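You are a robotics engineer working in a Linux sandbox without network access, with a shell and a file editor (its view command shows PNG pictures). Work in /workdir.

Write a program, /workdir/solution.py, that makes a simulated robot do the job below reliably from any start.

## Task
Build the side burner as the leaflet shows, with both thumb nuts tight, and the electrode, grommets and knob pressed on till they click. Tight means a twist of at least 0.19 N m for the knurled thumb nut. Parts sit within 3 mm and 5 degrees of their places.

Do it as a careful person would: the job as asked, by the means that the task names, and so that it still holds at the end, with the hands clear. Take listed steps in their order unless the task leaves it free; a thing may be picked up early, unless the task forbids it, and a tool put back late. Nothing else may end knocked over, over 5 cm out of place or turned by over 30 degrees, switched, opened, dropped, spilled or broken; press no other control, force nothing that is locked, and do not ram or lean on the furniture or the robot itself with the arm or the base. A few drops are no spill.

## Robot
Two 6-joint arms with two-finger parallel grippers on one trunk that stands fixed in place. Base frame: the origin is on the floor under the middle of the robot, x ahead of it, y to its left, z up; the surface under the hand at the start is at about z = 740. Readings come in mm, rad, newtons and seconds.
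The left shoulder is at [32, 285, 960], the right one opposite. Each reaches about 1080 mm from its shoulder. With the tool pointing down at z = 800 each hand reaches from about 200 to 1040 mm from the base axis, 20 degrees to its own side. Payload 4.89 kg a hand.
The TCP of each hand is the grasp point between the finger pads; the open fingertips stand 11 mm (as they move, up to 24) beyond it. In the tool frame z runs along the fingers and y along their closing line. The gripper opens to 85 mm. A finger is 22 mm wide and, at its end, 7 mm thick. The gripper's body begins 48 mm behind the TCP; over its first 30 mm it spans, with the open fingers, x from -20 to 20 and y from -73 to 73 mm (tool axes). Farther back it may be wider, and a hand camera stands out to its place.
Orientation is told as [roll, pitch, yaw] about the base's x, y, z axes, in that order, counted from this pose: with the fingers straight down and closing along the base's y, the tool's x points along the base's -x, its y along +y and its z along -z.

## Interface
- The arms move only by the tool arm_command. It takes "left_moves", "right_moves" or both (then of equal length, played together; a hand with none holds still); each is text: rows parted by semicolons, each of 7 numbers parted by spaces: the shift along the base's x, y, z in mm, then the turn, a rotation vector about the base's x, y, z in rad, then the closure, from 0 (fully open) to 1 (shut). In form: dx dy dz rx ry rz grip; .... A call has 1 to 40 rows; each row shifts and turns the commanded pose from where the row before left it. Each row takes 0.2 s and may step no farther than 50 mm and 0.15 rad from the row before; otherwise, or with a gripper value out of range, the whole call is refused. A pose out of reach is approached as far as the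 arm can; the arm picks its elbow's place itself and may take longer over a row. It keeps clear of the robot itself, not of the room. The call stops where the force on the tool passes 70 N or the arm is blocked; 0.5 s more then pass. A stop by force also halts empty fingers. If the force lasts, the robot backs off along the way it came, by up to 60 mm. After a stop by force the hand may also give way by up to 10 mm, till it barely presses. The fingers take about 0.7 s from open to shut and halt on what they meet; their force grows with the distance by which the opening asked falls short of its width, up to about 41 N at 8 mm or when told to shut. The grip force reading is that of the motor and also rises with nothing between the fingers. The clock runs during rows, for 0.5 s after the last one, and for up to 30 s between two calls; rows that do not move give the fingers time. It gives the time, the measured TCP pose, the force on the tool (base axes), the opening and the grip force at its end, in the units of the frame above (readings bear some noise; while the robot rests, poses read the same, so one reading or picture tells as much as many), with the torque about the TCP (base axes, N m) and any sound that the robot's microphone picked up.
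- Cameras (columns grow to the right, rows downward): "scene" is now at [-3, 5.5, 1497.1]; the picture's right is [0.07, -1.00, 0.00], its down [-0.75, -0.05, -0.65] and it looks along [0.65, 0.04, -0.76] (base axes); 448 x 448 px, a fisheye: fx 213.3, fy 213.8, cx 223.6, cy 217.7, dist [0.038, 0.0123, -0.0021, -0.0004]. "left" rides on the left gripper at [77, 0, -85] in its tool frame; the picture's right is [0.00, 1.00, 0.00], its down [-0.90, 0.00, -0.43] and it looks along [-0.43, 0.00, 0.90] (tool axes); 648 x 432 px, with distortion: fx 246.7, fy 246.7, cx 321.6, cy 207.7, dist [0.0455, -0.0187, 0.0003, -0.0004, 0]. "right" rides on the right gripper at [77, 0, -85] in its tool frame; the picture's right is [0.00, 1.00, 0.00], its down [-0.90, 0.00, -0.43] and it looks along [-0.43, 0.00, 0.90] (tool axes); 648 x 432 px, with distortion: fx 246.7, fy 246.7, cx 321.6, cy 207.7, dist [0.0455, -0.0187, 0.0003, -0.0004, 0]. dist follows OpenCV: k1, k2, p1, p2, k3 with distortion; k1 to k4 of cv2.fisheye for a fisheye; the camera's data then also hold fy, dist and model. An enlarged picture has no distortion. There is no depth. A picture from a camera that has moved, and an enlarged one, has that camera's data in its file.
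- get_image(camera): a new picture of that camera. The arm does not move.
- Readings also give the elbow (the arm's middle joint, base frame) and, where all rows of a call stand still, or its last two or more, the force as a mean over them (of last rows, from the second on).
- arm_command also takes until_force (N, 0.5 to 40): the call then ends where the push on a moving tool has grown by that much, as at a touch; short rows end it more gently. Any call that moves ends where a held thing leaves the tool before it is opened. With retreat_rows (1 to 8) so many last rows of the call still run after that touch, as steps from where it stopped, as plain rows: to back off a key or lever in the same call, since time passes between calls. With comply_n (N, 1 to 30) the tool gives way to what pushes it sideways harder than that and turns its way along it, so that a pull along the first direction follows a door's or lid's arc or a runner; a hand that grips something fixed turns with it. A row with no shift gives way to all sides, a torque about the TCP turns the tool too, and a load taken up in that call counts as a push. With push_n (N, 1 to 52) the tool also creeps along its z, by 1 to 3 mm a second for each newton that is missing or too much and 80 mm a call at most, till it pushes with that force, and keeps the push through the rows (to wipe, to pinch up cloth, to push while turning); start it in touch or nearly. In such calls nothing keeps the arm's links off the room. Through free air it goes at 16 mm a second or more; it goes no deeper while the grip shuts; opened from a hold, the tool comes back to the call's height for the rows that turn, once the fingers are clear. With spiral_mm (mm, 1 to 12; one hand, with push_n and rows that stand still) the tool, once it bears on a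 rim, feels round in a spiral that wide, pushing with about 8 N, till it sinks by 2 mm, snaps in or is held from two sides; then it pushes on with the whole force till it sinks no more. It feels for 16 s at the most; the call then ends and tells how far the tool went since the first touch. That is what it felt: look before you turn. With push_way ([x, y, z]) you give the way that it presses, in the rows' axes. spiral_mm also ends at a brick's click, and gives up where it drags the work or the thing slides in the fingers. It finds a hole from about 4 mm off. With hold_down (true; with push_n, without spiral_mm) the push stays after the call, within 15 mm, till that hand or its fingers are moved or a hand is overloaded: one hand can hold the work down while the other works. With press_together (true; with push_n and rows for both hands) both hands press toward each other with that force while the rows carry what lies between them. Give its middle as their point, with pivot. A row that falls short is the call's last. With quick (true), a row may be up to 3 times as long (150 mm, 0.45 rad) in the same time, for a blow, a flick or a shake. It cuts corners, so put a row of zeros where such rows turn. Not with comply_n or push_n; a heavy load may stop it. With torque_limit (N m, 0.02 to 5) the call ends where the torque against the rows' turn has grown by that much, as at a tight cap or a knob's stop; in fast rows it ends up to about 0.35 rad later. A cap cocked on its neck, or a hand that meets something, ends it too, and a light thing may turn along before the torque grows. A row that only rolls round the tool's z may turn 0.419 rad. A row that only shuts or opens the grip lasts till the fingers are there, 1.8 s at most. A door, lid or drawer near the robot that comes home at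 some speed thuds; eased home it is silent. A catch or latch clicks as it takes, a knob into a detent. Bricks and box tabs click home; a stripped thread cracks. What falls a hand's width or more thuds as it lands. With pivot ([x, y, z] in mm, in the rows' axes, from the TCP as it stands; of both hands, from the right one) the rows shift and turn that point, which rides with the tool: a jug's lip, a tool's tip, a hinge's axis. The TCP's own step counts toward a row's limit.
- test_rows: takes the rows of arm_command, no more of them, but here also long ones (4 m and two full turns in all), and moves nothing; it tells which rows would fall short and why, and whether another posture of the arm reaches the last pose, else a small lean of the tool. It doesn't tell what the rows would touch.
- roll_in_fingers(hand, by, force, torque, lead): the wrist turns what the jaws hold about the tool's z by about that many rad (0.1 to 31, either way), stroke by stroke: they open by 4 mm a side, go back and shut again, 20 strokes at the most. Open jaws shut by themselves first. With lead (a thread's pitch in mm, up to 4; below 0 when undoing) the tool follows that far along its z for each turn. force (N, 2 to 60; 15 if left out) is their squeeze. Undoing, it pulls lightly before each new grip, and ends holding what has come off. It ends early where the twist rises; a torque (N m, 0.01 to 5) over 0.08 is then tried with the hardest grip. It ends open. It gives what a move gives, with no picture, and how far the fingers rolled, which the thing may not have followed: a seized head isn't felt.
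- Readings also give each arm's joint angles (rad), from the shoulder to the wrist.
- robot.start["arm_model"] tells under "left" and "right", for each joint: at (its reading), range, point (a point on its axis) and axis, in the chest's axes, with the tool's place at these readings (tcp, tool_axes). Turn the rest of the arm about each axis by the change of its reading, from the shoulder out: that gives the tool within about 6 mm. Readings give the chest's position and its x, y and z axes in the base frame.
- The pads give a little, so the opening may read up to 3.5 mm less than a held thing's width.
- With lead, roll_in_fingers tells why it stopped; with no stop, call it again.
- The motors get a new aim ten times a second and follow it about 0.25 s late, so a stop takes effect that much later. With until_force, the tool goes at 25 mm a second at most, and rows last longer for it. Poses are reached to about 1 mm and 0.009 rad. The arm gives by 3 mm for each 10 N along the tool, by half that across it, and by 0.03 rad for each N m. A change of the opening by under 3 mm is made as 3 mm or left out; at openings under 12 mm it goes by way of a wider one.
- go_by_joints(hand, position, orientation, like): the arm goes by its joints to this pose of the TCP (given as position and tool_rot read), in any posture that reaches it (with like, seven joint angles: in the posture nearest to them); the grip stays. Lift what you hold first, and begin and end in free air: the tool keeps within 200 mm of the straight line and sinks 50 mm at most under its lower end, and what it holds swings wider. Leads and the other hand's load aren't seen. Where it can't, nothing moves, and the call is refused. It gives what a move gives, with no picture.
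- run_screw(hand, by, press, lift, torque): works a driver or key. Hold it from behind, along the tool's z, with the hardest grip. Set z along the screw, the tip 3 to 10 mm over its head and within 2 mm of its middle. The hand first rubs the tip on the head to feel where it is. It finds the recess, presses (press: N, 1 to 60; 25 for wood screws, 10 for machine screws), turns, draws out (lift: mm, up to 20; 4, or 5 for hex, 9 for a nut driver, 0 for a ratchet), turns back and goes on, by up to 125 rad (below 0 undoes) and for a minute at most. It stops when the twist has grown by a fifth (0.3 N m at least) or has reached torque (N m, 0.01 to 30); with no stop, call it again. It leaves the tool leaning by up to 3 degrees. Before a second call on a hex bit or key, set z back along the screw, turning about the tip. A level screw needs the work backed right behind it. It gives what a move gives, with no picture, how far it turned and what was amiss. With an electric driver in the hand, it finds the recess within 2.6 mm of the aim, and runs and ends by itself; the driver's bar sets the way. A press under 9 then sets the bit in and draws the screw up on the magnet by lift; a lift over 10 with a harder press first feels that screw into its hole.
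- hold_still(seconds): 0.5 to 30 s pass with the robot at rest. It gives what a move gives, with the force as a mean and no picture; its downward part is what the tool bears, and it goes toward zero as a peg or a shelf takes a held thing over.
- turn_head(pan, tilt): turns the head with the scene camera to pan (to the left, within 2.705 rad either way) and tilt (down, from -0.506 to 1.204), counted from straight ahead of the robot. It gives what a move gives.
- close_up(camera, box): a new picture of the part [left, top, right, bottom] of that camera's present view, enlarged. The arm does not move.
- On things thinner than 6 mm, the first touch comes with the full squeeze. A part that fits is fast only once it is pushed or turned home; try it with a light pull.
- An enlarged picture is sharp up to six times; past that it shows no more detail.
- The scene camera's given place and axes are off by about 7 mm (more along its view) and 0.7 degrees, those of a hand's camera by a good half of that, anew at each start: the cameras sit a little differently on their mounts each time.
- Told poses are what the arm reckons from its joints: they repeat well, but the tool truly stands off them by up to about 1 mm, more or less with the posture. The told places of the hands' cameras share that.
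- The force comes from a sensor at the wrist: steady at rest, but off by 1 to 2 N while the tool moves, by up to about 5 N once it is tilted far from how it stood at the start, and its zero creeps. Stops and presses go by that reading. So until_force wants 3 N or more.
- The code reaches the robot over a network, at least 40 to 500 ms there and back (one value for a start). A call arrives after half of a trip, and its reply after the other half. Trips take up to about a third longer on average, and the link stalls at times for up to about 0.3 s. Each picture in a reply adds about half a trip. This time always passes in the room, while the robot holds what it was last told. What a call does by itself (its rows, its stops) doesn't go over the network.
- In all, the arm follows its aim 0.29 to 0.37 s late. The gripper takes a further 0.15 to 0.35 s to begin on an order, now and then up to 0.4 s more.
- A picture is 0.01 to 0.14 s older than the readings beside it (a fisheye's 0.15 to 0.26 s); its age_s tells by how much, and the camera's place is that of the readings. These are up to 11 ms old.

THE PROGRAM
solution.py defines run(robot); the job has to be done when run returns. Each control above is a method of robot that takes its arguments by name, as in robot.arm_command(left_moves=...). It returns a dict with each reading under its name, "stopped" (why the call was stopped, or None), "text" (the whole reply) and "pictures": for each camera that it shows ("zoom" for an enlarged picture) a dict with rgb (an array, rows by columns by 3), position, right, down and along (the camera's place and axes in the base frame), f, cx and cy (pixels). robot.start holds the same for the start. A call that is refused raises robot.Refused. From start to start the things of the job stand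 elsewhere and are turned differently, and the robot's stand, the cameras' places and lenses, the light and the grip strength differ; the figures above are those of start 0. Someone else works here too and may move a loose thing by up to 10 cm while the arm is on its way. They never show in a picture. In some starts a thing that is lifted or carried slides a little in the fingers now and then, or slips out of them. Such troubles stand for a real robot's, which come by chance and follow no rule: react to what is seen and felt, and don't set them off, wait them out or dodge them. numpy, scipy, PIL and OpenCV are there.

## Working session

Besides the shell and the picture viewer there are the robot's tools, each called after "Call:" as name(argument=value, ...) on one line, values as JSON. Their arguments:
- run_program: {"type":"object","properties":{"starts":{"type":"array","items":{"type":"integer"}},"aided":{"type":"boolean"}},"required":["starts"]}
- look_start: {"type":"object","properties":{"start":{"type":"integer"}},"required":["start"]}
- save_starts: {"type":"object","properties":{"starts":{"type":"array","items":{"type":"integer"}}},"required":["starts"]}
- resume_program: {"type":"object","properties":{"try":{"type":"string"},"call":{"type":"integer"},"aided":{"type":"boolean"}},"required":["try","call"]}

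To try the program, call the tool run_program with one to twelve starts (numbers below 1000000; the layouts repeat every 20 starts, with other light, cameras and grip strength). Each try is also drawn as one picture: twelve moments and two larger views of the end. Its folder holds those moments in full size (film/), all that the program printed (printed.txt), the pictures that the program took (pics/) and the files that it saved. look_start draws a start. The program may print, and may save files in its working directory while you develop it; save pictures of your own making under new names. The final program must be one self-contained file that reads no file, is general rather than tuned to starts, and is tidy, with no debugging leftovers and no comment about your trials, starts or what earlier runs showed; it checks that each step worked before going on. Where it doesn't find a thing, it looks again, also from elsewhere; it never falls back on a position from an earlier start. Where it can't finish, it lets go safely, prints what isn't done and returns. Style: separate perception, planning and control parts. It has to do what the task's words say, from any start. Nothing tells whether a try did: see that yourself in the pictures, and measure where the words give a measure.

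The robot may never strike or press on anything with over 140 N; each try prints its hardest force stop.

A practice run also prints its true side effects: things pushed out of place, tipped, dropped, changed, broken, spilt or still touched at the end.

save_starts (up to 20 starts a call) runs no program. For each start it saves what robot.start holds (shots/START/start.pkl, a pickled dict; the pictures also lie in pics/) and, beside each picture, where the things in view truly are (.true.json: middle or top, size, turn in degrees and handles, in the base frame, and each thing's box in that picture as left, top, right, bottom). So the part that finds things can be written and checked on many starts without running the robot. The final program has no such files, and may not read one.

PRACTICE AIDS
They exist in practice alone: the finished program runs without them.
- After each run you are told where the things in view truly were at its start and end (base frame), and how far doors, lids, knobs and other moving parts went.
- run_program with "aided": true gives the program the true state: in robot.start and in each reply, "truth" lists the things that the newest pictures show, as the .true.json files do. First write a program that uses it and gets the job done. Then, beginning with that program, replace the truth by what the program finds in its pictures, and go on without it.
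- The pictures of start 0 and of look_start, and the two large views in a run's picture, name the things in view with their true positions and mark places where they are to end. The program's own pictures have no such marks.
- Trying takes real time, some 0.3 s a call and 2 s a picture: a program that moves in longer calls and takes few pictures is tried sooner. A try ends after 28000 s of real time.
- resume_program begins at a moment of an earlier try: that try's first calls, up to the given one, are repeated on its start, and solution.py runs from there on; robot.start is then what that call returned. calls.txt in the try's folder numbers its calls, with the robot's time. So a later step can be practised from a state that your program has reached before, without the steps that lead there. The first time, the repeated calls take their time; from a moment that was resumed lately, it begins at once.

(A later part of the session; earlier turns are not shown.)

```bash
cd /workdir/dev && W=190 ./rg 027_start707 480 900 'TROUBLE|studied|transfer|INJECT|touched|built|STEP|heard|FORCE|pushed|spiral|eased|sits|held [lr]|gripped' | cut -c1-190; cat /workdir/runs/027_start707*/printed.txt | tail -20
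```

```text
c483 v189 studied l cap [591.6 467.3 747.5] moved [-0.2 0.3 0] tilt 180 yaw 90 s 1.3 TRUE [1.4 -0.3 -0.5] 180 133 (740 755)
c493 v194 studied l cap [591.6 466.9 747.5] moved [-0.0 -0.3 0] tilt 180 yaw 90 s 1.3 TRUE [1.4 0.0 -0.5] 180 133 (740 755)
c493 v194 == transfer cap left cost 19.0 grasp [594.7 478.4 761.2] (1.3 [-1 0.3 0]) put [383.3 140 775.2] (-0 [-0 -0.8 0]) table
c497 v195 gripped l d [-0.0 0.2 0.4] r [-0.0 -0.0 0.0] F [2.1 -4.7 1.7] w 56.8 g [27.8]
c501 v196 held l cap [401.4 140.4 794] moved [1.4 -0.0 -0.0] tilt 71.9 yaw 138.5 s 1 TRUE [0.6 -0.4 -1] 72 101 (753 834)
c502 v196    ~ arm_ until_force=5 stopped in row 11 (left hand): FORCE
c508 v198 studied cap NONE at [400 139.6 768.2] TRUE ((360 139 747) 0 118) yaw 139.5
c512 v200 studied l cap [358.9 138.9 747.5] moved [-41.1 -0.8 -20.7] tilt 0 yaw 0 s 1.2 TRUE [1.1 0.1 -0.5] 0 118 (740 755)
c516 v202 studied l cap [359 138.7 747.5] moved [0.0 -0.1 0] tilt 0 yaw 0 s 1.2 TRUE [1 0.3 -0.5] 0 118 (740 755)
c516 v202 == transfer cap left cost 4.9 grasp [359 138.7 766.5] (-0.7 [0 0 0]) put [654.5 50.9 844.3] (-0.5 [0 0 0]) seat
c520 v203 gripped l d [0.3 -0.0 0.7] r [0.0 0.0 -0.0] F [-0.5 -0.1 3] w 57.6 g [27.9]
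c523 v204 held l cap [654 50.9 852.9] moved [-0.0 0.1 -0.5] tilt 0.3 yaw 12.1 s 1 TRUE [1 0.1 0.1] 0 130 (845 861)
c526 v206    ~ arm_ until_force=5 stopped in row 14 (left hand): FORCE
c526 v206 touched l d [0.2 -0.4 0.2] r [-0.0 0.0 -0.0] F [-0.4 0.3 3.2] w 57.6 g [28.2]
c529 v207 built l cap [654.5 51 825.3] moved [0 0 0] tilt 0 yaw 12.2 s 1 TRUE [1.5 -1 -0.3] 0 130 (818 833)
c529 v207     sits [0.0 -0.5 0] 0.8 0.7 1.
c533 v209 studied l pan support [685.8 311.9 767.5] moved [-0.0 -0.0 0] tilt 0 yaw 10 s 1.1 TRUE [1.2 0.1 -0.5] 0 10 (740 795)
c533 v209 == transfer pan support left cost 3.2 grasp [659.5 330.2 807.9] (-0.6 [0 0 0]) put [633 74.7 862.2] (-0.8 [0 0 0]) seat
c537 v210 gripped l d [-0.6 0.1 -0.4] r [0 -0.0 0.0] F [-0.3 0.4 3.1] w 6.1 g [27.7]
c538 v210 INJECT pan support at [685.3 312.6 797.3]
c538 v210 TROUBLE DROPPED
c578 v228 studied l pan support [687.6 313.8 767.5] moved [-0.5 0.0 0] tilt 0 yaw 10.7 s 1.1 TRUE [1.4 0.2 -0.5] 0 11 (740 795)
c588 v233 studied l pan support [687.7 314 767.5] moved [0.0 0.2 0] tilt 0 yaw 10.7 s 1.1 TRUE [1.3 0.0 -0.5] 0 11 (740 795)
c588 v233 == transfer pan support left cost 3.2 grasp [661.2 332 807.9] (-0.5 [0 0 0]) put [633 74.7 862.2] (-0.8 [0 0 0]) seat
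c592 v234 gripped l d [-0.0 0.0 0.0] r [0.0 -0.0 -0.0] F [0.3 0.1 3.2] w 6.1 g [27.8]
c595 v235 held l pan support [653.5 51 851.2] moved [-0.0 -0.2 0.5] tilt 2.8 yaw -2.6 s 1 TRUE [1.5 -0.0 -0.2] 0 -3 (823 879)
c597 v237 INJECT pop
c598 v237    ~ arm_ until_force=5 stopped in row 11 (left hand): FORCE
c598 v237 touched l d [0.2 -0.2 4.7] r [0.0 0 0.0] F [-0.4 0.6 -2.6] w 6.1 g [27.7]
c600 v237 pushed l d [0.3 -0.1 4.9] r [0.0 0.0 -0] F [-1.2 -1.5 -3.6] w 6.1 g [27.7]
c601 v237    ~ arm_ push_n=10 spiral_mm=3.5 the left went: [-1.8, 1.3, -3.5] | stopped in row 5 (left hand): SANK; the commanded pose is now the measured one
c601 v237 spiral l d [-2 1.4 -0.9] r [-0.0 -0.0 -0.0] F [2.2 -0.2 -2.5] w 6.1 g [27.6]
c602 v237 eased l d [-1.8 1.2 -0.5] r [-0.0 -0.0 -0.0] F [1.5 -0.8 -3.6] w 6.1 g [27.4]
c602 v237 TROUBLE a push fit has come loose
c605 v238 held l pan support [687.1 314.5 793.8] moved [0.2 0.2 0.6] tilt 0.3 yaw 10 s 1 TRUE [1.9 -0.5 -0.8] 2 10 (761 825)
c606 v238    ~ arm_ until_force=5 stopped in row 12 (left hand): FORCE
c612 v240 studied l electrode [610.4 53.3 800.9] moved [0.0 0.2 0.2] tilt 0 yaw 0 s 0.7 TRUE [0.6 -0.3 0.0] 0 -66 (781 821)
c612 v240 == transfer electrode left cost 8.1 grasp [602.4 55.5 818.4] (-0.2 [-0.0 -0.2 0]) put [602.1 53.5 818.2] (-0.0 [-0.0 -0.2 0]) seat
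c616 v241 gripped l d [0.2 -0.1 0.6] r [-0.0 0.0 -0.0] F [0.2 0.7 4] w 12 g [27.6]
c623 v241    ~ arm_ heard: pop
c625 v242 built l electrode [610.4 53.1 800.8] moved [0 0 0] tilt 0 yaw 12.2 s 1 TRUE [0.6 -0.1 1.2] 0 -68 (782 822)
c625 v242 TROUBLE the electrode doesn't sit as it should
c629 v244 studied l electrode [610.1 53.3 801.8] moved [-0.3 0.1 1] tilt 0 yaw 0 s 0.7 TRUE [0.9 -0.3 0.2] 0 -68 (782 822)
c629 v244 == transfer electrode left cost 8.1 grasp [602.1 55.4 819.3] (-0.2 [-0.0 -0.2 0]) put [602.1 53.5 818.2] (-0.0 [-0.0 -0.2 0]) seat
c633 v245 gripped l d [-0.1 -0.0 -1.2] r [-0.0 0.0 -0.0] F [0.1 0.1 3.7] w 12 g [27.8]
c635 v245    ~ arm_ push_n=18 heard: snap
c639 v246 built l electrode [610.4 53.1 800.8] moved [0 0 0] tilt 0 yaw 12.2 s 1 TRUE [0.6 -0.1 0.2] 0 -68 (781 821)
c639 v246     sits [0.2 0.2 0] 0.6 0.5 0.9
c643 v248 studied l grommet [581.2 -15.4 792.5] moved [0.1 0.1 0.2] tilt 0 yaw 0 s 1.2 TRUE [0.8 -0.6 0.5] 0 117 (783 802)
c648 v250 studied r grommet [583.2 -17.6 799.3] moved [2 -2.2 6.8] tilt 180 yaw 90 s 0.9 TRUE [-1.2 1.6 -6.3] 0 117 (783 802)
c648 v250 == transfer grommet left cost 36.9 grasp [572.9 -7.3 818.4] (-0.7 [-0.4 -0.4 0]) put [400 159.1 763.6] (1.5 [-1.1 0 0]) table
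c653 v251 gripped l d [0.2 -0.4 0.5] r [-0.0 0.0 -0.0] F [1.3 -1.4 3.7] w 17.3 g [20.2]
c654 v251    ~ arm_ heard: pop
c656 v252 held l grommet [398.7 138.3 774.9] moved [0.0 -1.2 0.3] tilt 90.2 yaw -179.9 s 1 TRUE [1.3 -6.3 1.1] 91 177 (764 787)
c657 v252    ~ arm_ until_force=5 stopped in row 11 (left hand): FORCE
c663 v254 studied l grommet [720.7 -22.1 792.3] moved [-0.2 0.2 0] tilt 0 yaw 0 s 1.3 TRUE [1.3 0.0 0.7] 0 5 (783 802)
c668 v256 studied r grommet [722.8 -24.1 799.3] moved [2.1 -2 7] tilt 180 yaw 90 s 0.9 TRUE [-0.8 2.1 -6.3] 0 5 (783 802)
c668 v256 == transfer grommet right cost 37.1 grasp [710.2 -31.4 818.4] (0.5 [0.3 -0.5 0]) put [400 -159.1 763.6] (-1.5 [1.1 -0 0]) table
c672 v257 gripped r d [-0.5 1 -0.3] r [0.0 0.0 -0.0] F [-5.7 -0.4 2.3] w 16.7 g [20.8]
c673 v257    ~ arm_ heard: pop
c675 v258 held r grommet [399.6 -139.6 772.9] moved [-0.5 -0.4 -0.6] tilt 90 yaw 0.1 s 1 TRUE [1.4 7.6 2.1] 91 177 (762 787)
c676 v258    ~ arm_ until_force=5 stopped in row 12 (right hand): FORCE
c683 v260 studied l grommet [587.8 124.6 792.6] moved [-0.0 0.3 0.3] tilt 0 yaw 0 s 1.2 TRUE [1.2 0.4 0.4] 0 -27 (783 802)
c683 v260 == transfer grommet left cost 3.1 grasp [587.8 124.6 816.4] (-0.5 [0 0 0]) put [587.8 124.3 816.1] (-0.5 [0 0 0]) seat
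c687 v261 gripped l d [-0.2 -0.0 0.9] r [0.0 0.0 0.0] F [0.1 1.5 2.9] w 18.1 g [19.6]
c696 v262 built l grommet [587.8 124.3 792.3] moved [0 0 0] tilt 0 yaw -2.8 s 1 TRUE [1.2 0.7 -0.3] 0 -27 (783 802)
c696 v262     sits [-0.2 0.3 0] 0.7 0.7 1.
c700 v264 studied l grommet [727.6 117.4 792.6] moved [-0.0 -0.1 0.3] tilt 0 yaw 0 s 1.2 TRUE [1.4 0.6 0.4] 0 -71 (783 802)
c700 v264 == transfer grommet left cost 3.8 grasp [727.6 117.4 816.4] (-0.5 [0 0 0]) put [727.7 117.5 816.1] (-0.3 [0 0 0]) seat
c704 v265 gripped l d [0.0 -0.2 0.2] r [-0 0.0 -0.0] F [-0.4 0.5 2.1] w 18.1 g [19.8]
c710 v265    ~ arm_ push_n=2 heard: pop | stops so far: 1, the hardest at 70 N
c713 v266 built l grommet [727.7 117.5 792.3] moved [0 0 0] tilt 0 yaw 12.2 s 1 TRUE [1.3 0.5 1.7] 0 -70 (784 803)
c713 v266     sits [0.5 -0.0 0] 0.7 0.7 1.
c718 v268 studied r grommet [402.2 -135.4 749.2] moved [2 4.9 2.1] tilt 94 yaw 89.7 s 1.1 TRUE [-1.2 2.4 -0.2] 94 170 (737 761)
c718 v268 == transfer grommet right cost 13.8 grasp [402.1 -151.3 767.7] (1.5 [0.6 -0.0 0]) put [409.8 -156.9 764.1] (-1.0 [0.9 0.5 -0]) table
c722 v269 gripped r d [0.6 0.1 -0.0] r [0.0 0.0 0.0] F [-2.7 -0.2 3.3] w 13.7 g [12.4]
c725 v270 held r grommet [399.1 -139.4 773.5] moved [-0.7 -0.4 -0.5] tilt 0.3 yaw 119.6 s 1 TRUE [0.9 1.4 -0.5] 3 95 (763 783)
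c726 v270    ~ arm_ until_force=5 stops so far: 1, the hardest at 70 N | stopped in row 10 (right hand): FORCE
c732 v272 studied r grommet [401.7 -140 749.5] moved [2.2 0.6 -0.9] tilt 0 yaw 0 s 1.3 TRUE [-0.7 2 -0.5] 0 96 (740 759)
c732 v272 == transfer grommet right cost 2.9 grasp [401.7 -140 773.3] (0.7 [0 0 0]) put [581.1 -15.5 816.1] (0.7 [0 0 0]) seat
c736 v273 gripped r d [0.3 -0.3 2.2] r [0.0 0.0 0.0] F [-1.2 0 5] w 13.7 g [11.7]
c739 v274 held r grommet [581.5 -16.3 820.5] moved [0.4 -0.8 -0.8] tilt 0.1 yaw -2.7 s 1 TRUE [-0.5 2.3 -1.5] 3 108 (809 829)
c742 v276    ~ arm_ until_force=5 stops so far: 1, the hardest at 70 N | stopped in row 13 (right hand): FORCE
c742 v276 touched r d [-0.6 -0.5 3.2] r [0.0 0.0 -0.0] F [-1.4 -0.1 0.7] w 16.7 g [19.5]
c745 v276    ~ arm_ push_n=23 heard: snap | stops so far: 1, the hardest at 70 N
c749 v277 built r grommet [582.8 -17.2 792.3] moved [0 0 0] tilt 0 yaw -3.1 s 1 TRUE [-0.8 2.2 0.7] 0 109 (783 802)
c749 v277     sits [0.2 -0.0 0] 0.7 0.7 1.
c754 v279 studied l grommet [399.5 134.9 748.9] moved [-0.7 -5.7 0.9] tilt 94.2 yaw -90.4 s 1.2 TRUE [1.5 0.1 0.1] 94 170 (737 761)
c754 v279 == transfer grommet left cost 14.2 grasp [399.6 150.9 767.3] (-1.5 [-0.6 0.0 0]) put [400 159.6 764.1] (1.5 [-1.1 0 0]) table
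c758 v280 gripped l d [0.2 -0.0 -0.1] r [0.0 -0.0 -0.0] F [1.2 -1.9 2.2] w 14.1 g [13.6]
c761 v281 held l grommet [399.8 140 773.9] moved [0.1 0.3 -0.2] tilt 0.3 yaw -90 s 1 TRUE [1.2 0.0 0.0] 2 64 (765 784)
c762 v281    ~ arm_ until_force=5 stops so far: 1, the hardest at 70 N | stopped in row 11 (left hand): FORCE
c768 v283 studied l grommet [399.7 140.4 749.5] moved [0.0 0.5 0.3] tilt 0 yaw 0 s 1.3 TRUE [1.3 -0.4 -0.5] 0 64 (740 759)
c768 v283 == transfer grommet left cost 3.2 grasp [399.7 140.4 773.3] (-0.7 [0 0 0]) put [722.6 -24.7 816.1] (-0.0 [0 0 0]) seat
c772 v284 gripped l d [0.2 0.2 1.9] r [-0.0 0.0 -0.0] F [-0.7 1.6 8.5] w 13.7 g [11.3]
c775 v285 held l grommet [722.5 -24.2 820.5] moved [-0.6 0.1 -0.9] tilt 0.2 yaw 41.7 s 1 TRUE [1.5 -0.8 -1.5] 1 109 (809 829)
c778 v287    ~ arm_ until_force=5 stops so far: 1, the hardest at 70 N | stopped in row 11 (left hand): FORCE
c778 v287 touched l d [-0.0 -0.3 6.7] r [0 0.0 -0] F [-1.6 0.9 1.7] w 16.7 g [18.7]
c780 v287 pushed l d [-0.7 -0.1 3.1] r [0 0.0 -0] F [-1.6 1.3 2.8] w 16.7 g [18.6]
c784 v287    ~ arm_ push_n=28 heard: snap | stops so far: 1, the hardest at 70 N
c788 v288 built l grommet [721 -21.9 792.3] moved [0 0 0] tilt 0 yaw 42.2 s 1 TRUE [1 -0.0 0.7] 0 110 (783 802)
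c788 v288     sits [-0.0 -0.2 0] 0.7 0.7 1.
c792 v290 studied l pan support [689.7 313.1 767.5] moved [1.1 -1.1 -0.2] tilt 0 yaw 11 s 1.1 TRUE [1.3 -0.0 -0.5] 0 11 (740 795)
c792 v290 == transfer pan support left cost 3.2 grasp [663 330.9 807.9] (-0.5 [0 0 0]) put [633 75.1 862.2] (-0.8 [0 0 0]) seat
c796 v291 gripped l d [-0.2 0.5 0.4] r [-0.0 0.0 -0.0] F [-1.2 0.4 3.9] w 6.1 g [27.5]
c799 v292 held l pan support [653.9 51.5 851.9] moved [0.3 -0.3 0.4] tilt 2.7 yaw -3.2 s 1 TRUE [1.1 -0.5 -0.9] 0 -3 (824 879)
c802 v294    ~ arm_ until_force=5 stops so far: 1, the hardest at 70 N | stopped in row 12 (left hand): FORCE
c802 v294 touched l d [0.1 -0.1 4.7] r [0.0 -0.0 0.0] F [-0.6 1.9 -1.6] w 6.1 g [27.4]
c804 v294 pushed l d [0.2 -0.0 4.7] r [0.0 0.0 0.0] F [-0.6 0.7 -2.9] w 6.1 g [27.2]
c805 v294    ~ arm_ push_n=10 spiral_mm=3.5 the left went: [-2.6, 1.0, -2.5] | stops so far: 1, the hardest at 70 N | stopped in row 5 (left hand): SANK; the commanded pose is now the measur
c805 v294 spiral l d [-2.6 1.8 -0.1] r [-0.0 -0.0 -0.0] F [1.2 -0.6 -1.3] w 6.5 g [27.4]
c806 v294 eased l d [-2.6 1.7 0.2] r [-0.0 -0.0 -0.0] F [-0.6 0.2 -3.3] w 6.5 g [27.7]
c809 v295 built l pan support [654.3 51.3 821.8] moved [0 0 0] tilt 0 yaw -2.9 s 1 TRUE [0.7 -0.3 0.2] 0 -3 (794 850)
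c809 v295     sits [-0.3 0.2 0] 0.4 0.7 0.7
c814 v297 studied r wind guard [701.2 -176.8 767.5] moved [-0.2 -0.2 0] tilt 0 yaw -177.9 s 1.3 TRUE [-0.2 2.8 -0.5] 0 -88 (740 795)
c814 v297 == transfer wind guard right cost 4.0 grasp [750.5 -152.9 796.7] (1.6 [0 0 0]) put [717.5 -64 846.5] (-0.0 [0 0 0]) seat
c818 v298 gripped r d [0.6 0.2 0.1] r [-0.0 -0.0 0.0] F [-0.6 0 0.2] w 2.9 g [23.1]
c821 v299 held r wind guard [697.7 -13.7 852.5] moved [0.5 -0.9 0.6] tilt 0.2 yaw 87.5 s 1 TRUE [1.3 0.7 -0.5] 0 177 (824 879)
c824 v301    ~ arm_ until_force=5 stops so far: 1, the hardest at 70 N | stopped in row 18 (right hand): FORCE
c824 v301 touched r d [-0.0 -0.5 1.4] r [-0.0 0.0 -0.0] F [-1.9 0.4 0.9] w 3.2 g [23.3]
c826 v301 pushed r d [-0.3 -0.4 1.4] r [-0.0 0.0 -0.0] F [-1.5 0.3 0.7] w 2.9 g [23.6]
c829 v302 built r wind guard [699.6 -15 817.3] moved [0 0 0] tilt 0 yaw 86.9 s 1 TRUE [0.4 1 -0.3] 0 177 (790 845)
c829 v302     sits [0.0 0.2 0] 0.3 0.5 0.8
c833 v304 studied r wind guard [698.7 -357.9 767.5] moved [-1.1 -0.0 0] tilt 0 yaw 179.9 s 1.3 TRUE [1.3 2.9 -0.5] 0 -90 (740 795)
c833 v304 == transfer wind guard right cost 5.4 grasp [720.9 -307.9 796.7] (-0.0 [0 0 0]) put [731.1 157.4 846.5] (-0.0 [0 0 0]) seat
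c837 v305 gripped r d [-0.2 -0.8 0.2] r [0 0.0 -0.0] F [-0.6 0.9 0.5] w 2.9 g [23.1]
c840 v306 held r wind guard [705.4 108.4 850.6] moved [-0.4 -0.7 -0.4] tilt 0.3 yaw 176.5 s 1 TRUE [0.6 2.6 0.4] 0 -94 (823 879)
c843 v308    ~ arm_ until_force=5 stops so far: 1, the hardest at 70 N | stopped in row 19 (right hand): FORCE
c843 v308 touched r d [-0.3 -0.0 0.0] r [-0.0 0.0 0.0] F [-0.5 0.9 -0.2] w 2.9 g [23.3]
c846 v309 built r wind guard [706.4 108.5 817.3] moved [0 0 0] tilt 0 yaw 176.8 s 1 TRUE [0.6 2.5 -0.3] 0 -93 (790 845)
c846 v309     sits [0.0 0.0 0] 0.4 0.4 0.8
c850 v311 studied r knob [794.5 -344.8 753.1] moved [0.2 -0.2 0] tilt 0 yaw 110.8 s 0.7 TRUE [-0.5 1.8 -0.1] 0 111 (740 767)
c850 v311 == transfer knob right cost 4.0 grasp [794.5 -344.8 768.9] (-1.9 [0 0 0]) put [535.2 -19.1 821.7] (0.7 [0 0 0]) seat
c854 v312 gripped r d [-0.2 -0.4 0.9] r [0.0 0.0 -0.0] F [-1 0.9 0.7] w 37.2 g [28]
c857 v313 held r knob [535.1 -19.9 842.3] moved [0.2 -1.4 -0.3] tilt 0.3 yaw -94.6 s 1 TRUE [-1.1 1.9 -0.3] 1 -93 (829 856)
c860 v315    ~ arm_ until_force=5 stops so far: 1, the hardest at 70 N | stopped in row 19 (right hand): FORCE
c860 v315 touched r d [-0.2 -0.3 1.8] r [-0.0 0.0 0.0] F [-0.6 0.7 1.9] w 37.2 g [27.3]
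c863 v315    ~ arm_ push_n=23 heard: snap | stops so far: 1, the hardest at 70 N
c867 v316 built r knob [535.9 -19.9 805.9] moved [0 0 0] tilt 0 yaw -93.1 s 1 TRUE [-0.9 1.9 0.0] 0 -91 (793 820)
c867 v316     sits [-0.2 -0.0 0] 0.5 0.5 1.
The burner is built.
```

```bash
cd /workdir/dev && awk '{c=substr($1,2)+0} (c>=616 && c<=626) || (c>=704 && c<=713)' /workdir/runs/027_start707*/dbg.txt | cut -c1-260; sed -n '616,626p;704,713p' /workdir/runs/027_start707*/calls.txt | cut -c1-300; cat dbg.py
```

```text
c616 v241 t1952 gripped l d [0.2 -0.1 0.6] r [-0.00163 0.00147 -0.000597] F [0.2 0.7 4.0] w 12. g [27.6]
c623 v241 t1966    ~ arm_ heard: pop
c625 v242 t1969 built l electrode [610.4 53.1 800.8] moved [0.0 0.0 0.0] tilt 0. yaw 12.2 s 1. TRUE [0.6 -0.1 1.2] 0 -68. (782. 822.)
c625 v242 t1969       @ built electrode 610.42051 53.13012 780.77859 0.00000 0.00000 0.21344
c625 v242 t1969 TROUBLE the electrode doesn't sit as it should
c625 v242 t1969 checkpoint
c704 v265 t2231    ~ arm_ stops so far: 1, the hardest at 70 N
c704 v265 t2231 gripped l d [0.0514 -0.2 0.2] r [-0.0 0.0036 -0.0064] F [-0.4 0.5 2.1] w 18.1 g [19.8]
c705 v265 t2233    ~ arm_ push_n=12.0 stops so far: 1, the hardest at 70 N
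c706 v265 t2235    ~ arm_ push_n=18.0 stops so far: 1, the hardest at 70 N
c707 v265 t2237    ~ arm_ push_n=23.0 stops so far: 1, the hardest at 70 N
c708 v265 t2239    ~ arm_ push_n=28.0 stops so far: 1, the hardest at 70 N
c709 v265 t2241    ~ arm_ push_n=34.0 stops so far: 1, the hardest at 70 N
c710 v265 t2243    ~ arm_ push_n=2.0 heard: pop | stops so far: 1, the hardest at 70 N
c711 v265 t2245    ~ arm_ stops so far: 1, the hardest at 70 N
c712 v265 t2247    ~ arm_ stops so far: 1, the hardest at 70 N
c713 v266 t2247 built l grommet [727.7 117.5 792.3] moved [0.0 0.0 0.0] tilt 0. yaw 12.2 s 1. TRUE [1.3 0.5 1.7] 0 -70. (784. 803.)
c713 v266 t2247       @ built grommet 727.67087 117.53783 782.77859 0.00000 0.00000 0.21344
c713 v266 t2247     sits [0.5 -0.0121 0.0] 0.767 0.772 1.
c713 v266 t2247 checkpoint
616 1952.4 s arm_command
617 1954.5 s arm_command
618 1956.5 s arm_command
619 1958.6 s arm_command
620 1960.7 s arm_command
621 1962.8 s arm_command
622 1964.8 s arm_command
623 1966.5 s arm_command
624 1969.0 s arm_command
625 1969.4 s close_up
626 1972.6 s arm_command
704 2230.7 s arm_command
705 2232.8 s arm_command
706 2234.8 s arm_command
707 2236.9 s arm_command
708 2239.0 s arm_command
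709 2241.0 s arm_command
710 2243.1 s arm_command
711 2244.8 s arm_command
712 2247.2 s arm_command
713 2247.8 s close_up
import pickle, time as _time
np.set_printoptions(precision=2,suppress=True,linewidth=250)
_D=dict(truth={},log=[],t=0,n=0,last=None,out=None,t0=_time.time())
def _fmt(a):
    if isinstance(a,(float,np.floating)): return f'{a:.3f}'.rstrip('0')
    if isinstance(a,np.ndarray): return '['+' '.join(f'{x:.3g}' if abs(x)<0.1 and abs(x)>=0.0005 else f'{x:.1f}' for x in a.ravel())+']'
    if isinstance(a,(tuple,list)): return '('+' '.join(map(_fmt,a))+')'
    return str(a)
def dbg(*a):
    if _D['out'] is None: _D['out']=open('dbg.txt','w')
    print(f"c{_D['n']} v{len(_D['log'])} t{_D['t']:.0f}",*map(_fmt,a),file=_D['out'],flush=True)
def dbg2(*a): pass
def _note(r):
    _D['t']=r.get('time_s',_D['t']); _D['last']=r
    if r.get('truth') is not None and r.get('pictures'): _D['truth']=r['truth']
def dbg_robot(robot):
    class Spy:
        start=robot.start; Refused=robot.Refused
        def __getattr__(self,name):
            f=getattr(robot,name)
            def call(**k):
                r=f(**k); _D['n']+=1; _note(r)
                ex=_extra(r)
                if ex and name not in ('get_image','close_up'): dbg('   ~',name[:4],*[f'{a}={b}' for a,b in k.items() if a in ('until_force','push_n','spiral_mm','by')],ex)
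                return r
            return call
    _note(robot.start)
    return Spy()
def _extra(r):
    return ' | '.join(l for l in r['text'].split('\n') if l and not l.startswith(('left_','right_','chest','head','time_s','left joints','right joints','truth'))).replace('; the commanded pose now lies on the row\'s line, as far along as the tool got','').replace('the force on the tool changed by as much as was asked','FORCE').replace('it sank and bears again, or is held from two sides','SANK').replace('tool went since the first touch','went').replace('the twist at the wrist rose to the torque asked for','TIGHT')[:300]
def _true(kind,near):
    c=[t for t in _D['truth'] if t['name'].endswith(kind.name.split()[-1])]
    return min(c,key=lambda t:norm(near-t['centre'])) if c else None
def dbg_view(h,pic):
    pic=dict(pic); pic['rgb']=cv2.imencode('.png',np.asarray(pic['rgb'])[...,:3])[1]
    if 'views' not in _D: _D['views']=open('views.pkl','wb')
    pickle.dump((h.side,pic,h.opening,h.mount.p,h.mount.R,h.table_tint,_D['truth'],_D['n']),_D['views']); _D['views'].flush(); _D['log'].append(0)
def dbg_scene(sc):
    dbg('scene',*[f"{t.kind.name.split()[-1][:4]}{_fmt(t.middle.round())}T{t.pose.tilt:.1f}s{t.score:.2f}" for t in sc.others])
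def dbg_thing(tag,h,old,new):
    if new is None:
        t=_true(old.kind,old.middle); dbg('      @',tag,old.kind.name.replace(' ','_'),*[f'{x:.5f}' for x in (*old.pose.p,*turn_of(old.pose.R))])
        return dbg(tag,old.kind.name,'NONE at',old.middle,'TRUE',t and (t['centre'],t['tilt'],t['yaw']),'yaw',math.degrees(old.pose.yaw))
    t=_true(new.kind,new.middle)
    dbg(tag,h.side[0],new.kind.name,new.middle,'moved',new.middle-old.middle,'tilt',round(math.degrees(new.pose.tilt),1),'yaw',round(math.degrees(new.pose.yaw),1),'s',new.score,*(('TRUE',vec(*t['centre'])-new.middle,t['tilt'],t['yaw'],t['foot_top_z']) if t else ()))
    dbg('      @',tag,new.kind.name.replace(' ','_'),*[f'{x:.5f}' for x in (*new.pose.p,*turn_of(new.pose.R))])
def dbg_hand(tag,h,ref):
    dbg(tag,h.side[0],'d',h.measured.p-ref.p,'r',turn_of(h.measured.R@ref.R.T),'F',h.reading('ft_force'),'w',h.opening,'g',h.reading('grasp_force'))
def dbg_transfer(t):
    g=t.thing.pose@t.hold; p=t.target@t.hold
    dbg('== transfer',t.thing.kind.name,t.hand.side,'cost',t.cost,'grasp',g.p,yaw_and_lean(g.R),'put',p.p,yaw_and_lean(p.R),'seat' if t.goal.seat else 'table')
def dbg_end():
    import resource; dbg('end real',_time.time()-_D['t0'],'cpu',_time.process_time(),'MB',resource.getrusage(resource.RUSAGE_SELF).ru_maxrss//1024)
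_KINDS={k.name:k for k in (*PART_KINDS,PAN_KIND,BOARD_KIND,LEAFLET_KIND)}
_SEATS=[s for st in STEPS for s in st]
_RES=None
def dbg_checkpoint(b):
    sc=b.scene; P=lambda p:(p.p,p.R)
    st=dict(n=_D['n'],hands=[dict(mount=P(h.mount),tint=h.table_tint,pose=P(h.pose),offset=h.offset,asked=h.asked_opening,parked=h.parked) for h in b.hands],
        pan=P(sc.pan.pose),others=[(t.kind.name,P(t.pose),t.score) for t in sc.others],filled=[_SEATS.index(s) for s in sc.filled],on_table=sc.table.on_table,start=_D.get('start'))
    pickle.dump(st,open(f"state_{_D['n']}.pkl",'wb')); dbg('checkpoint')
def _scene_of(st):
    sc=Scene(Pose(*st['pan'])); sc.others=[Thing(_KINDS[n],Pose(*p),s) for n,p,s in st['others']]; sc.filled=[_SEATS[i] for i in st['filled']]
    sc.table=TableMap.__new__(TableMap); sc.table.on_table=st['on_table']; sc.table.plan=Plan((280,-760),(1160,760),TABLE_Z+12,3.0)
    return sc
def dbg_builder(robot):
    if _RES is None:
        _D['start']={k:v for k,v in robot.start.items() if k!='pictures'}; _D['start']['pictures']={s:robot.start['pictures'][s] for s in('left','right')}
        return Builder(dbg_robot(robot))
    st=pickle.load(open(_RES,'rb')); now=robot.start; spy=dbg_robot(robot); spy.start=_D['start']=st['start']; _D['n']=st['n']
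    b=Builder(spy); b.scene=_scene_of(st); b.prepare=lambda:None
    for h,d in zip(b.hands,st['hands']):
        h.mount,h.table_tint,h.pose,h.offset,h.asked_opening,h.parked=Pose(*d['mount']),d['tint'],Pose(*d['pose']),d['offset'],d['asked'],d['parked']; h.reply=now
    return b
_NOISE=0.0
_rng=np.random.default_rng(1)
def dbg_disturb(home):
    if not _NOISE: return home
    d=heading(_rng.uniform(0,6.3))*_NOISE; dbg('disturb',d); return home.shifted(d)
def dbg_trouble(t):
    import traceback
    dbg('TROUBLE',t,*(() if isinstance(t,Trouble) else ('BUG',traceback.format_exc())))
```

```bash
cd /workdir/dev && cat C.py S.py mkcases.py v1.py u11.py u12.py; ls cases | wc -l
```

```text
from S import *
import sys, multiprocessing as mp
cv2.setNumThreads(1)
def mkview(x):
    side,pic,op,mp_,mR,tt=x; pic=dict(pic); pic['rgb']=cv2.imdecode(pic['rgb'],1); return View(pic,op,Pose(mp_,mR),tt)
class Case:
    def __init__(s,f):
        f=f if f.endswith('.pkl') else _g.glob(f'/workdir/dev/cases/*{f}.pkl')[0]
        d=s.d=pickle.load(open(f,'rb')); s.name=f.split('/')[-1][:-4]; s.kind=_KINDS[d['kind']]; s.scene=_scene_of(d['state'])
        s.centre=vec(*d['truth']['centre']); s.tilt=d['truth']['tilt']; s.close=[mkview(x) for x in d['close']]
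        s.pose=Pose(*d['pose']) if 'pose' in d else None
        s.others=[t for t in s.scene.around() if not(t.kind is s.kind and norm(t.middle-s.centre)<15)]
        s.tag=f"{s.name.split('_',1)[1]} {s.kind.name.split()[-1][:4]} z{s.centre[2]:.0f} T{s.tilt:.0f}"
    @property
    def survey(s): return [mkview(x) for x in s.d['survey']]
    def err(s,t):
        tl=math.degrees(t.pose.tilt); e=abs(tl-s.tilt)
        if s.kind is GUARD_KIND: e=min(e,abs(180-tl-s.tilt))
        return norm(t.middle-s.centre),e
def files(p): return sorted(_g.glob(f'/workdir/dev/cases/{p}*.pkl'))
def pmap(f,xs):
    with mp.Pool(2) as p: return p.map(f,xs,1)
__all__=[k for k in list(globals()) if not k.startswith('__')]
import glob as _g
for _f in sorted(_g.glob('/workdir/dev/src/*.py'))+['/workdir/dev/dbg.py']: exec(compile(open(_f).read(),_f,'exec'))
VERBOSE=False
def dbg(*a):
    if VERBOSE: print(*map(_fmt,a))
dbg2=dbg
import pickle, json, time
from mont import mont
np.set_printoptions(precision=3,suppress=True,linewidth=200)
def overlay(view,items,scale=1):
    im=cv2.resize(view.rgb[...,::-1].copy(),None,fx=scale,fy=scale,interpolation=cv2.INTER_CUBIC)
    for shape,pose in items:
        pts,_=shape.edges(pose.local(view.eye)); w=pose(pts)
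        if len(w)==0: continue
        hid=view.behind_fingers(w)
        for (u,v),h in zip((view.project(w)+.5)*scale-.5,hid):
            if -5<u<5000 and -5<v<5000: cv2.circle(im,(int(round(u*16)),int(round(v*16))),12,(255,0,255) if h else (0,255,255),-1,cv2.LINE_AA,4)
    return im
def load(run):
    log=pickle.load(open(f'/workdir/runs/{run}/log.pkl','rb')); out=[]
    for tag,side,pic,op,mp,mR in log:
        v=View(pic,op,Pose(mp,mR),None); v.tag=tag; v.side=side; v.opening=op; out.append(v)
    return out
def rundir(run): return sorted(_g.glob(f'/workdir/runs/{run}*'))[-1]
def views_of(run,idx):
    f=open(rundir(run)+'/views.pkl','rb'); out={}; k=0
    while k<=max(idx):
        try: side,pic,op,mp,mR,tt,truth,n=pickle.load(f)
        except EOFError: break
        if k in idx:
            pic['rgb']=cv2.imdecode(pic['rgb'],1); v=View(pic,op,Pose(mp,mR),tt); v.side=side; v.truth=truth; v.opening=op; out[k]=v
        k+=1
    return [out[k] for k in idx if k in out]
def truths(run): return pickle.load(open(f'/workdir/runs/{run}/truth.pkl','rb'))
def runof(k): return sorted(p.split('/')[-1] for p in _g.glob(f'/workdir/runs/01[234]_start{k}'))[-1]
__all__=[k for k in list(globals()) if not k.startswith('__')]
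from S import *
import sys,ast,os
def allviews(d):
    f=open(d+'/views.pkl','rb'); out=[]
    while True:
        try: out.append(pickle.load(f))
        except EOFError: return out
for d in sorted(sum([_g.glob(f'/workdir/runs/{a}*') for a in sys.argv[1:]],[])):
    name=d.split('/')[-1].replace('_start','-'); V=allviews(d); L=open(d+'/dbg.txt').read().split('\n'); cp=None; prevc=0
    for i,l in enumerate(L):
        m=re.match(r'c(\d+) v(\d+) t\d+ (.*)',l)
        if not m: continue
        c,v,rest=int(m[1]),int(m[2]),m[3]
        if rest=='checkpoint': cp=pickle.load(open(f'{d}/state_{c}.pkl','rb')); cp.pop('start'); sc_line=None
        if rest.startswith('INJECT') and ' at ' in rest: at=[float(x) for x in re.findall(r'-?[\d.]+',rest.split(' at ')[1])]
        def truth_near(kn,p,vs):
            c=[t for x in vs for t in (x[6] or []) if t['name'].endswith(kn.split()[-1])]
            return min(c,key=lambda t:norm(vec(*p)-t['centre'])) if c else None
        def panok():
            t=[t for x in V[max(0,v-20):v] for t in (x[6] or []) if t['name'].endswith(' pan')]
            return not t or norm(Pose(*cp['pan'])(vec(-10.5,-20,-17))-t[-1]['centre'])<5
        m=re.match(r'LOST (.*) survey (\d+) (\d+) (\d+) truth \((\S+) (\S+) (\S+)\) (\S+) (\S+)',rest)
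        if m and panok():
            a,b,e=int(m[2]),int(m[3]),int(m[4]); t=dict(centre=[float(m[k]) for k in (5,6,7)],tilt=float(m[8]),yaw=float(m[9]))
            pickle.dump(dict(kind=m[1],survey=[x[:6] for x in V[a:b]],close=[x[:6] for x in V[b:e]],state=cp,truth=t,at=at),open(f'cases/drop_{name}_{c}.pkl','wb'))
        m=re.match(r'\s*@ (studied|built) (\S+) (.*)',rest)
        if m and cp and panok():
            kn=m[2].replace('_',' '); x=[float(a) for a in m[3].split()]; pose=Pose(x[:3],turn(x[3:])); vs=V[v-(2 if m[1]=='studied' else 1):v]
            t=truth_near(kn,pose(_KINDS[kn].middle),vs)
            if t: pickle.dump(dict(kind=kn,close=[x[:6] for x in vs],state=cp,truth={k:t[k] for k in('centre','tilt','yaw')},pose=(pose.p,pose.R)),open(f'cases/{m[1]}_{name}_{c}.pkl','wb'))
# planner test on dropped parts: perception by close views, then the chain of transfers
from C import *
import S,os,glob as _g
from S import _scene_of,_SEATS,_fmt,_KINDS
class R_: pass
def hands(k):
    r=R_(); r.start=pickle.load(open(f'/workdir/shots/{k%20}/start.pkl','rb')); return [Hand(r,s) for s in('left','right')]
def canon(th):
    if not th.kind.sameness:
        axes=spin(bearing(th.pose.axis))@turn(EY*th.pose.tilt); th.pose=Pose(th.middle-axes@th.kind.middle,axes)
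def chain(H,sc,th,seat):
    o='';ok=False
    for i in range(6):
        t0=time.time(); tr=plan_step(H,sc,th,seat)
        if tr is None: tr=next(filter(None,(plan_aside(H,sc,n) for n in neighbours(th,sc))),None)
        if tr is None: o+=' NONE'; break
        t=tr.thing; g=t.pose@tr.hold; p=tr.target@tr.hold
        o+=f" {'' if t is th else '<'+t.kind.name+'>'}{tr.hand.side[0]}{tr.cost:.0f}({lean_of(g.R):.1f},{lean_of(p.R):.1f}){'M' if tr.handle.slack<10 else ''}"+('' if tr.goal.seat else f'->T{tr.target.tilt:.1f}')+(f' {time.time()-t0:.0f}s' if time.time()-t0>8 else '')
        if tr.goal.seat: ok=True; break
        t.pose=tr.target
        if abs(t.pose.tilt-TIPPED)<0.01: t.pose=rested(t.kind,np.eye(3),t.middle,TABLE_Z)
        if t.kind is not KNOB_KIND: canon(t)
    return ok,o
def found(c):
    f=f'/workdir/dev/cases/pose_{c.name}.npy'; sc=c.scene; sc.others=[t for t in sc.others if t in c.others]
    th=Thing(c.kind,Pose(c.centre-c.kind.middle)); sc.others.append(th)
    if not os.path.exists(f):
        r=examine(th,c.close[:2],sc,10); np.save(f,np.vstack([r.pose.p,r.pose.R]))
    a=np.load(f); th.pose=Pose(a[0],a[1:]); return th
def one(f):
    c=Case(f); sc=c.scene
    if c.kind.count==1: c.others=[t for t in c.others if t.kind is not c.kind]
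    elif sc.missing(c.kind)<=0 and len(c.others)==len(sc.around()):
        c.others.remove(min(sc.loose(c.kind),key=lambda t:norm(t.middle-vec(*c.d['at']))))
    th=found(c); H=hands(int(c.name.split('-')[1].split('_')[0]))
    seat=min((s for s in sc.free(_SEATS) if s.kind is c.kind),key=lambda s:norm(sc.pan.pose(s.pose.p)-th.pose.p))
    ok,o=chain(H,sc,th,seat); return ok,c.tag+o
if __name__=='__main__':
    fs=[f for f in files('drop') if not sys.argv[1:] or any(a in f for a in sys.argv[1:])]
    R=pmap(one,fs)
    for ok,o in R:
        if o.count('(')!=1 or not ok or len(fs)<10: print(o)
    print(sum(r[0] for r in R),len(R))
from C import *
import S
def one(a):
    f,span=a
    c=Case(f); sc=c.scene; t0=time.time(); log=[]
    S.dbg2=lambda *a:log.append(a)
    sc.others=[t for t in sc.others if t in c.others]
    th=Thing(c.kind,c.pose); sc.others.append(th)
    r=examine(th,c.close[:2],sc,span,0.18)
    return c.tag,np.round(c.pose(c.kind.middle)-c.centre),round(math.degrees(c.pose.tilt)),r and np.round((*c.err(r),r.score),2),log[-1][1]
if __name__=='__main__':
    fs=[(glob_,10) for x in sys.argv[1:] for glob_ in sorted(S._g.glob(f'cases/studied_*{x}.pkl'))]
    for r in pmap(one,fs): print(*r)
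from C import *
import S
ims=[]
for x in sys.argv[1:]:
    c=Case(sorted(S._g.glob(f'cases/studied_*{x}.pkl'))[0])
    for v in c.close[:2]:
        p=v.project(c.pose(c.kind.shape.skin)); m=p.mean(0); r=max(np.ptp(p,axis=0).max()*0.75,60)
        im=overlay(v,[(c.kind.shape,c.pose)]); 
        im=cv2.getRectSubPix(im,(int(2*r),int(2*r)),tuple(m)); ims.append(cv2.resize(im,(330,330)))
while len(ims)%4: ims.append(ims[0]*0)
cv2.imwrite('/workdir/pics/m.png',np.vstack([np.hstack(ims[i:i+4]) for i in range(0,len(ims),4)]))
1196
```

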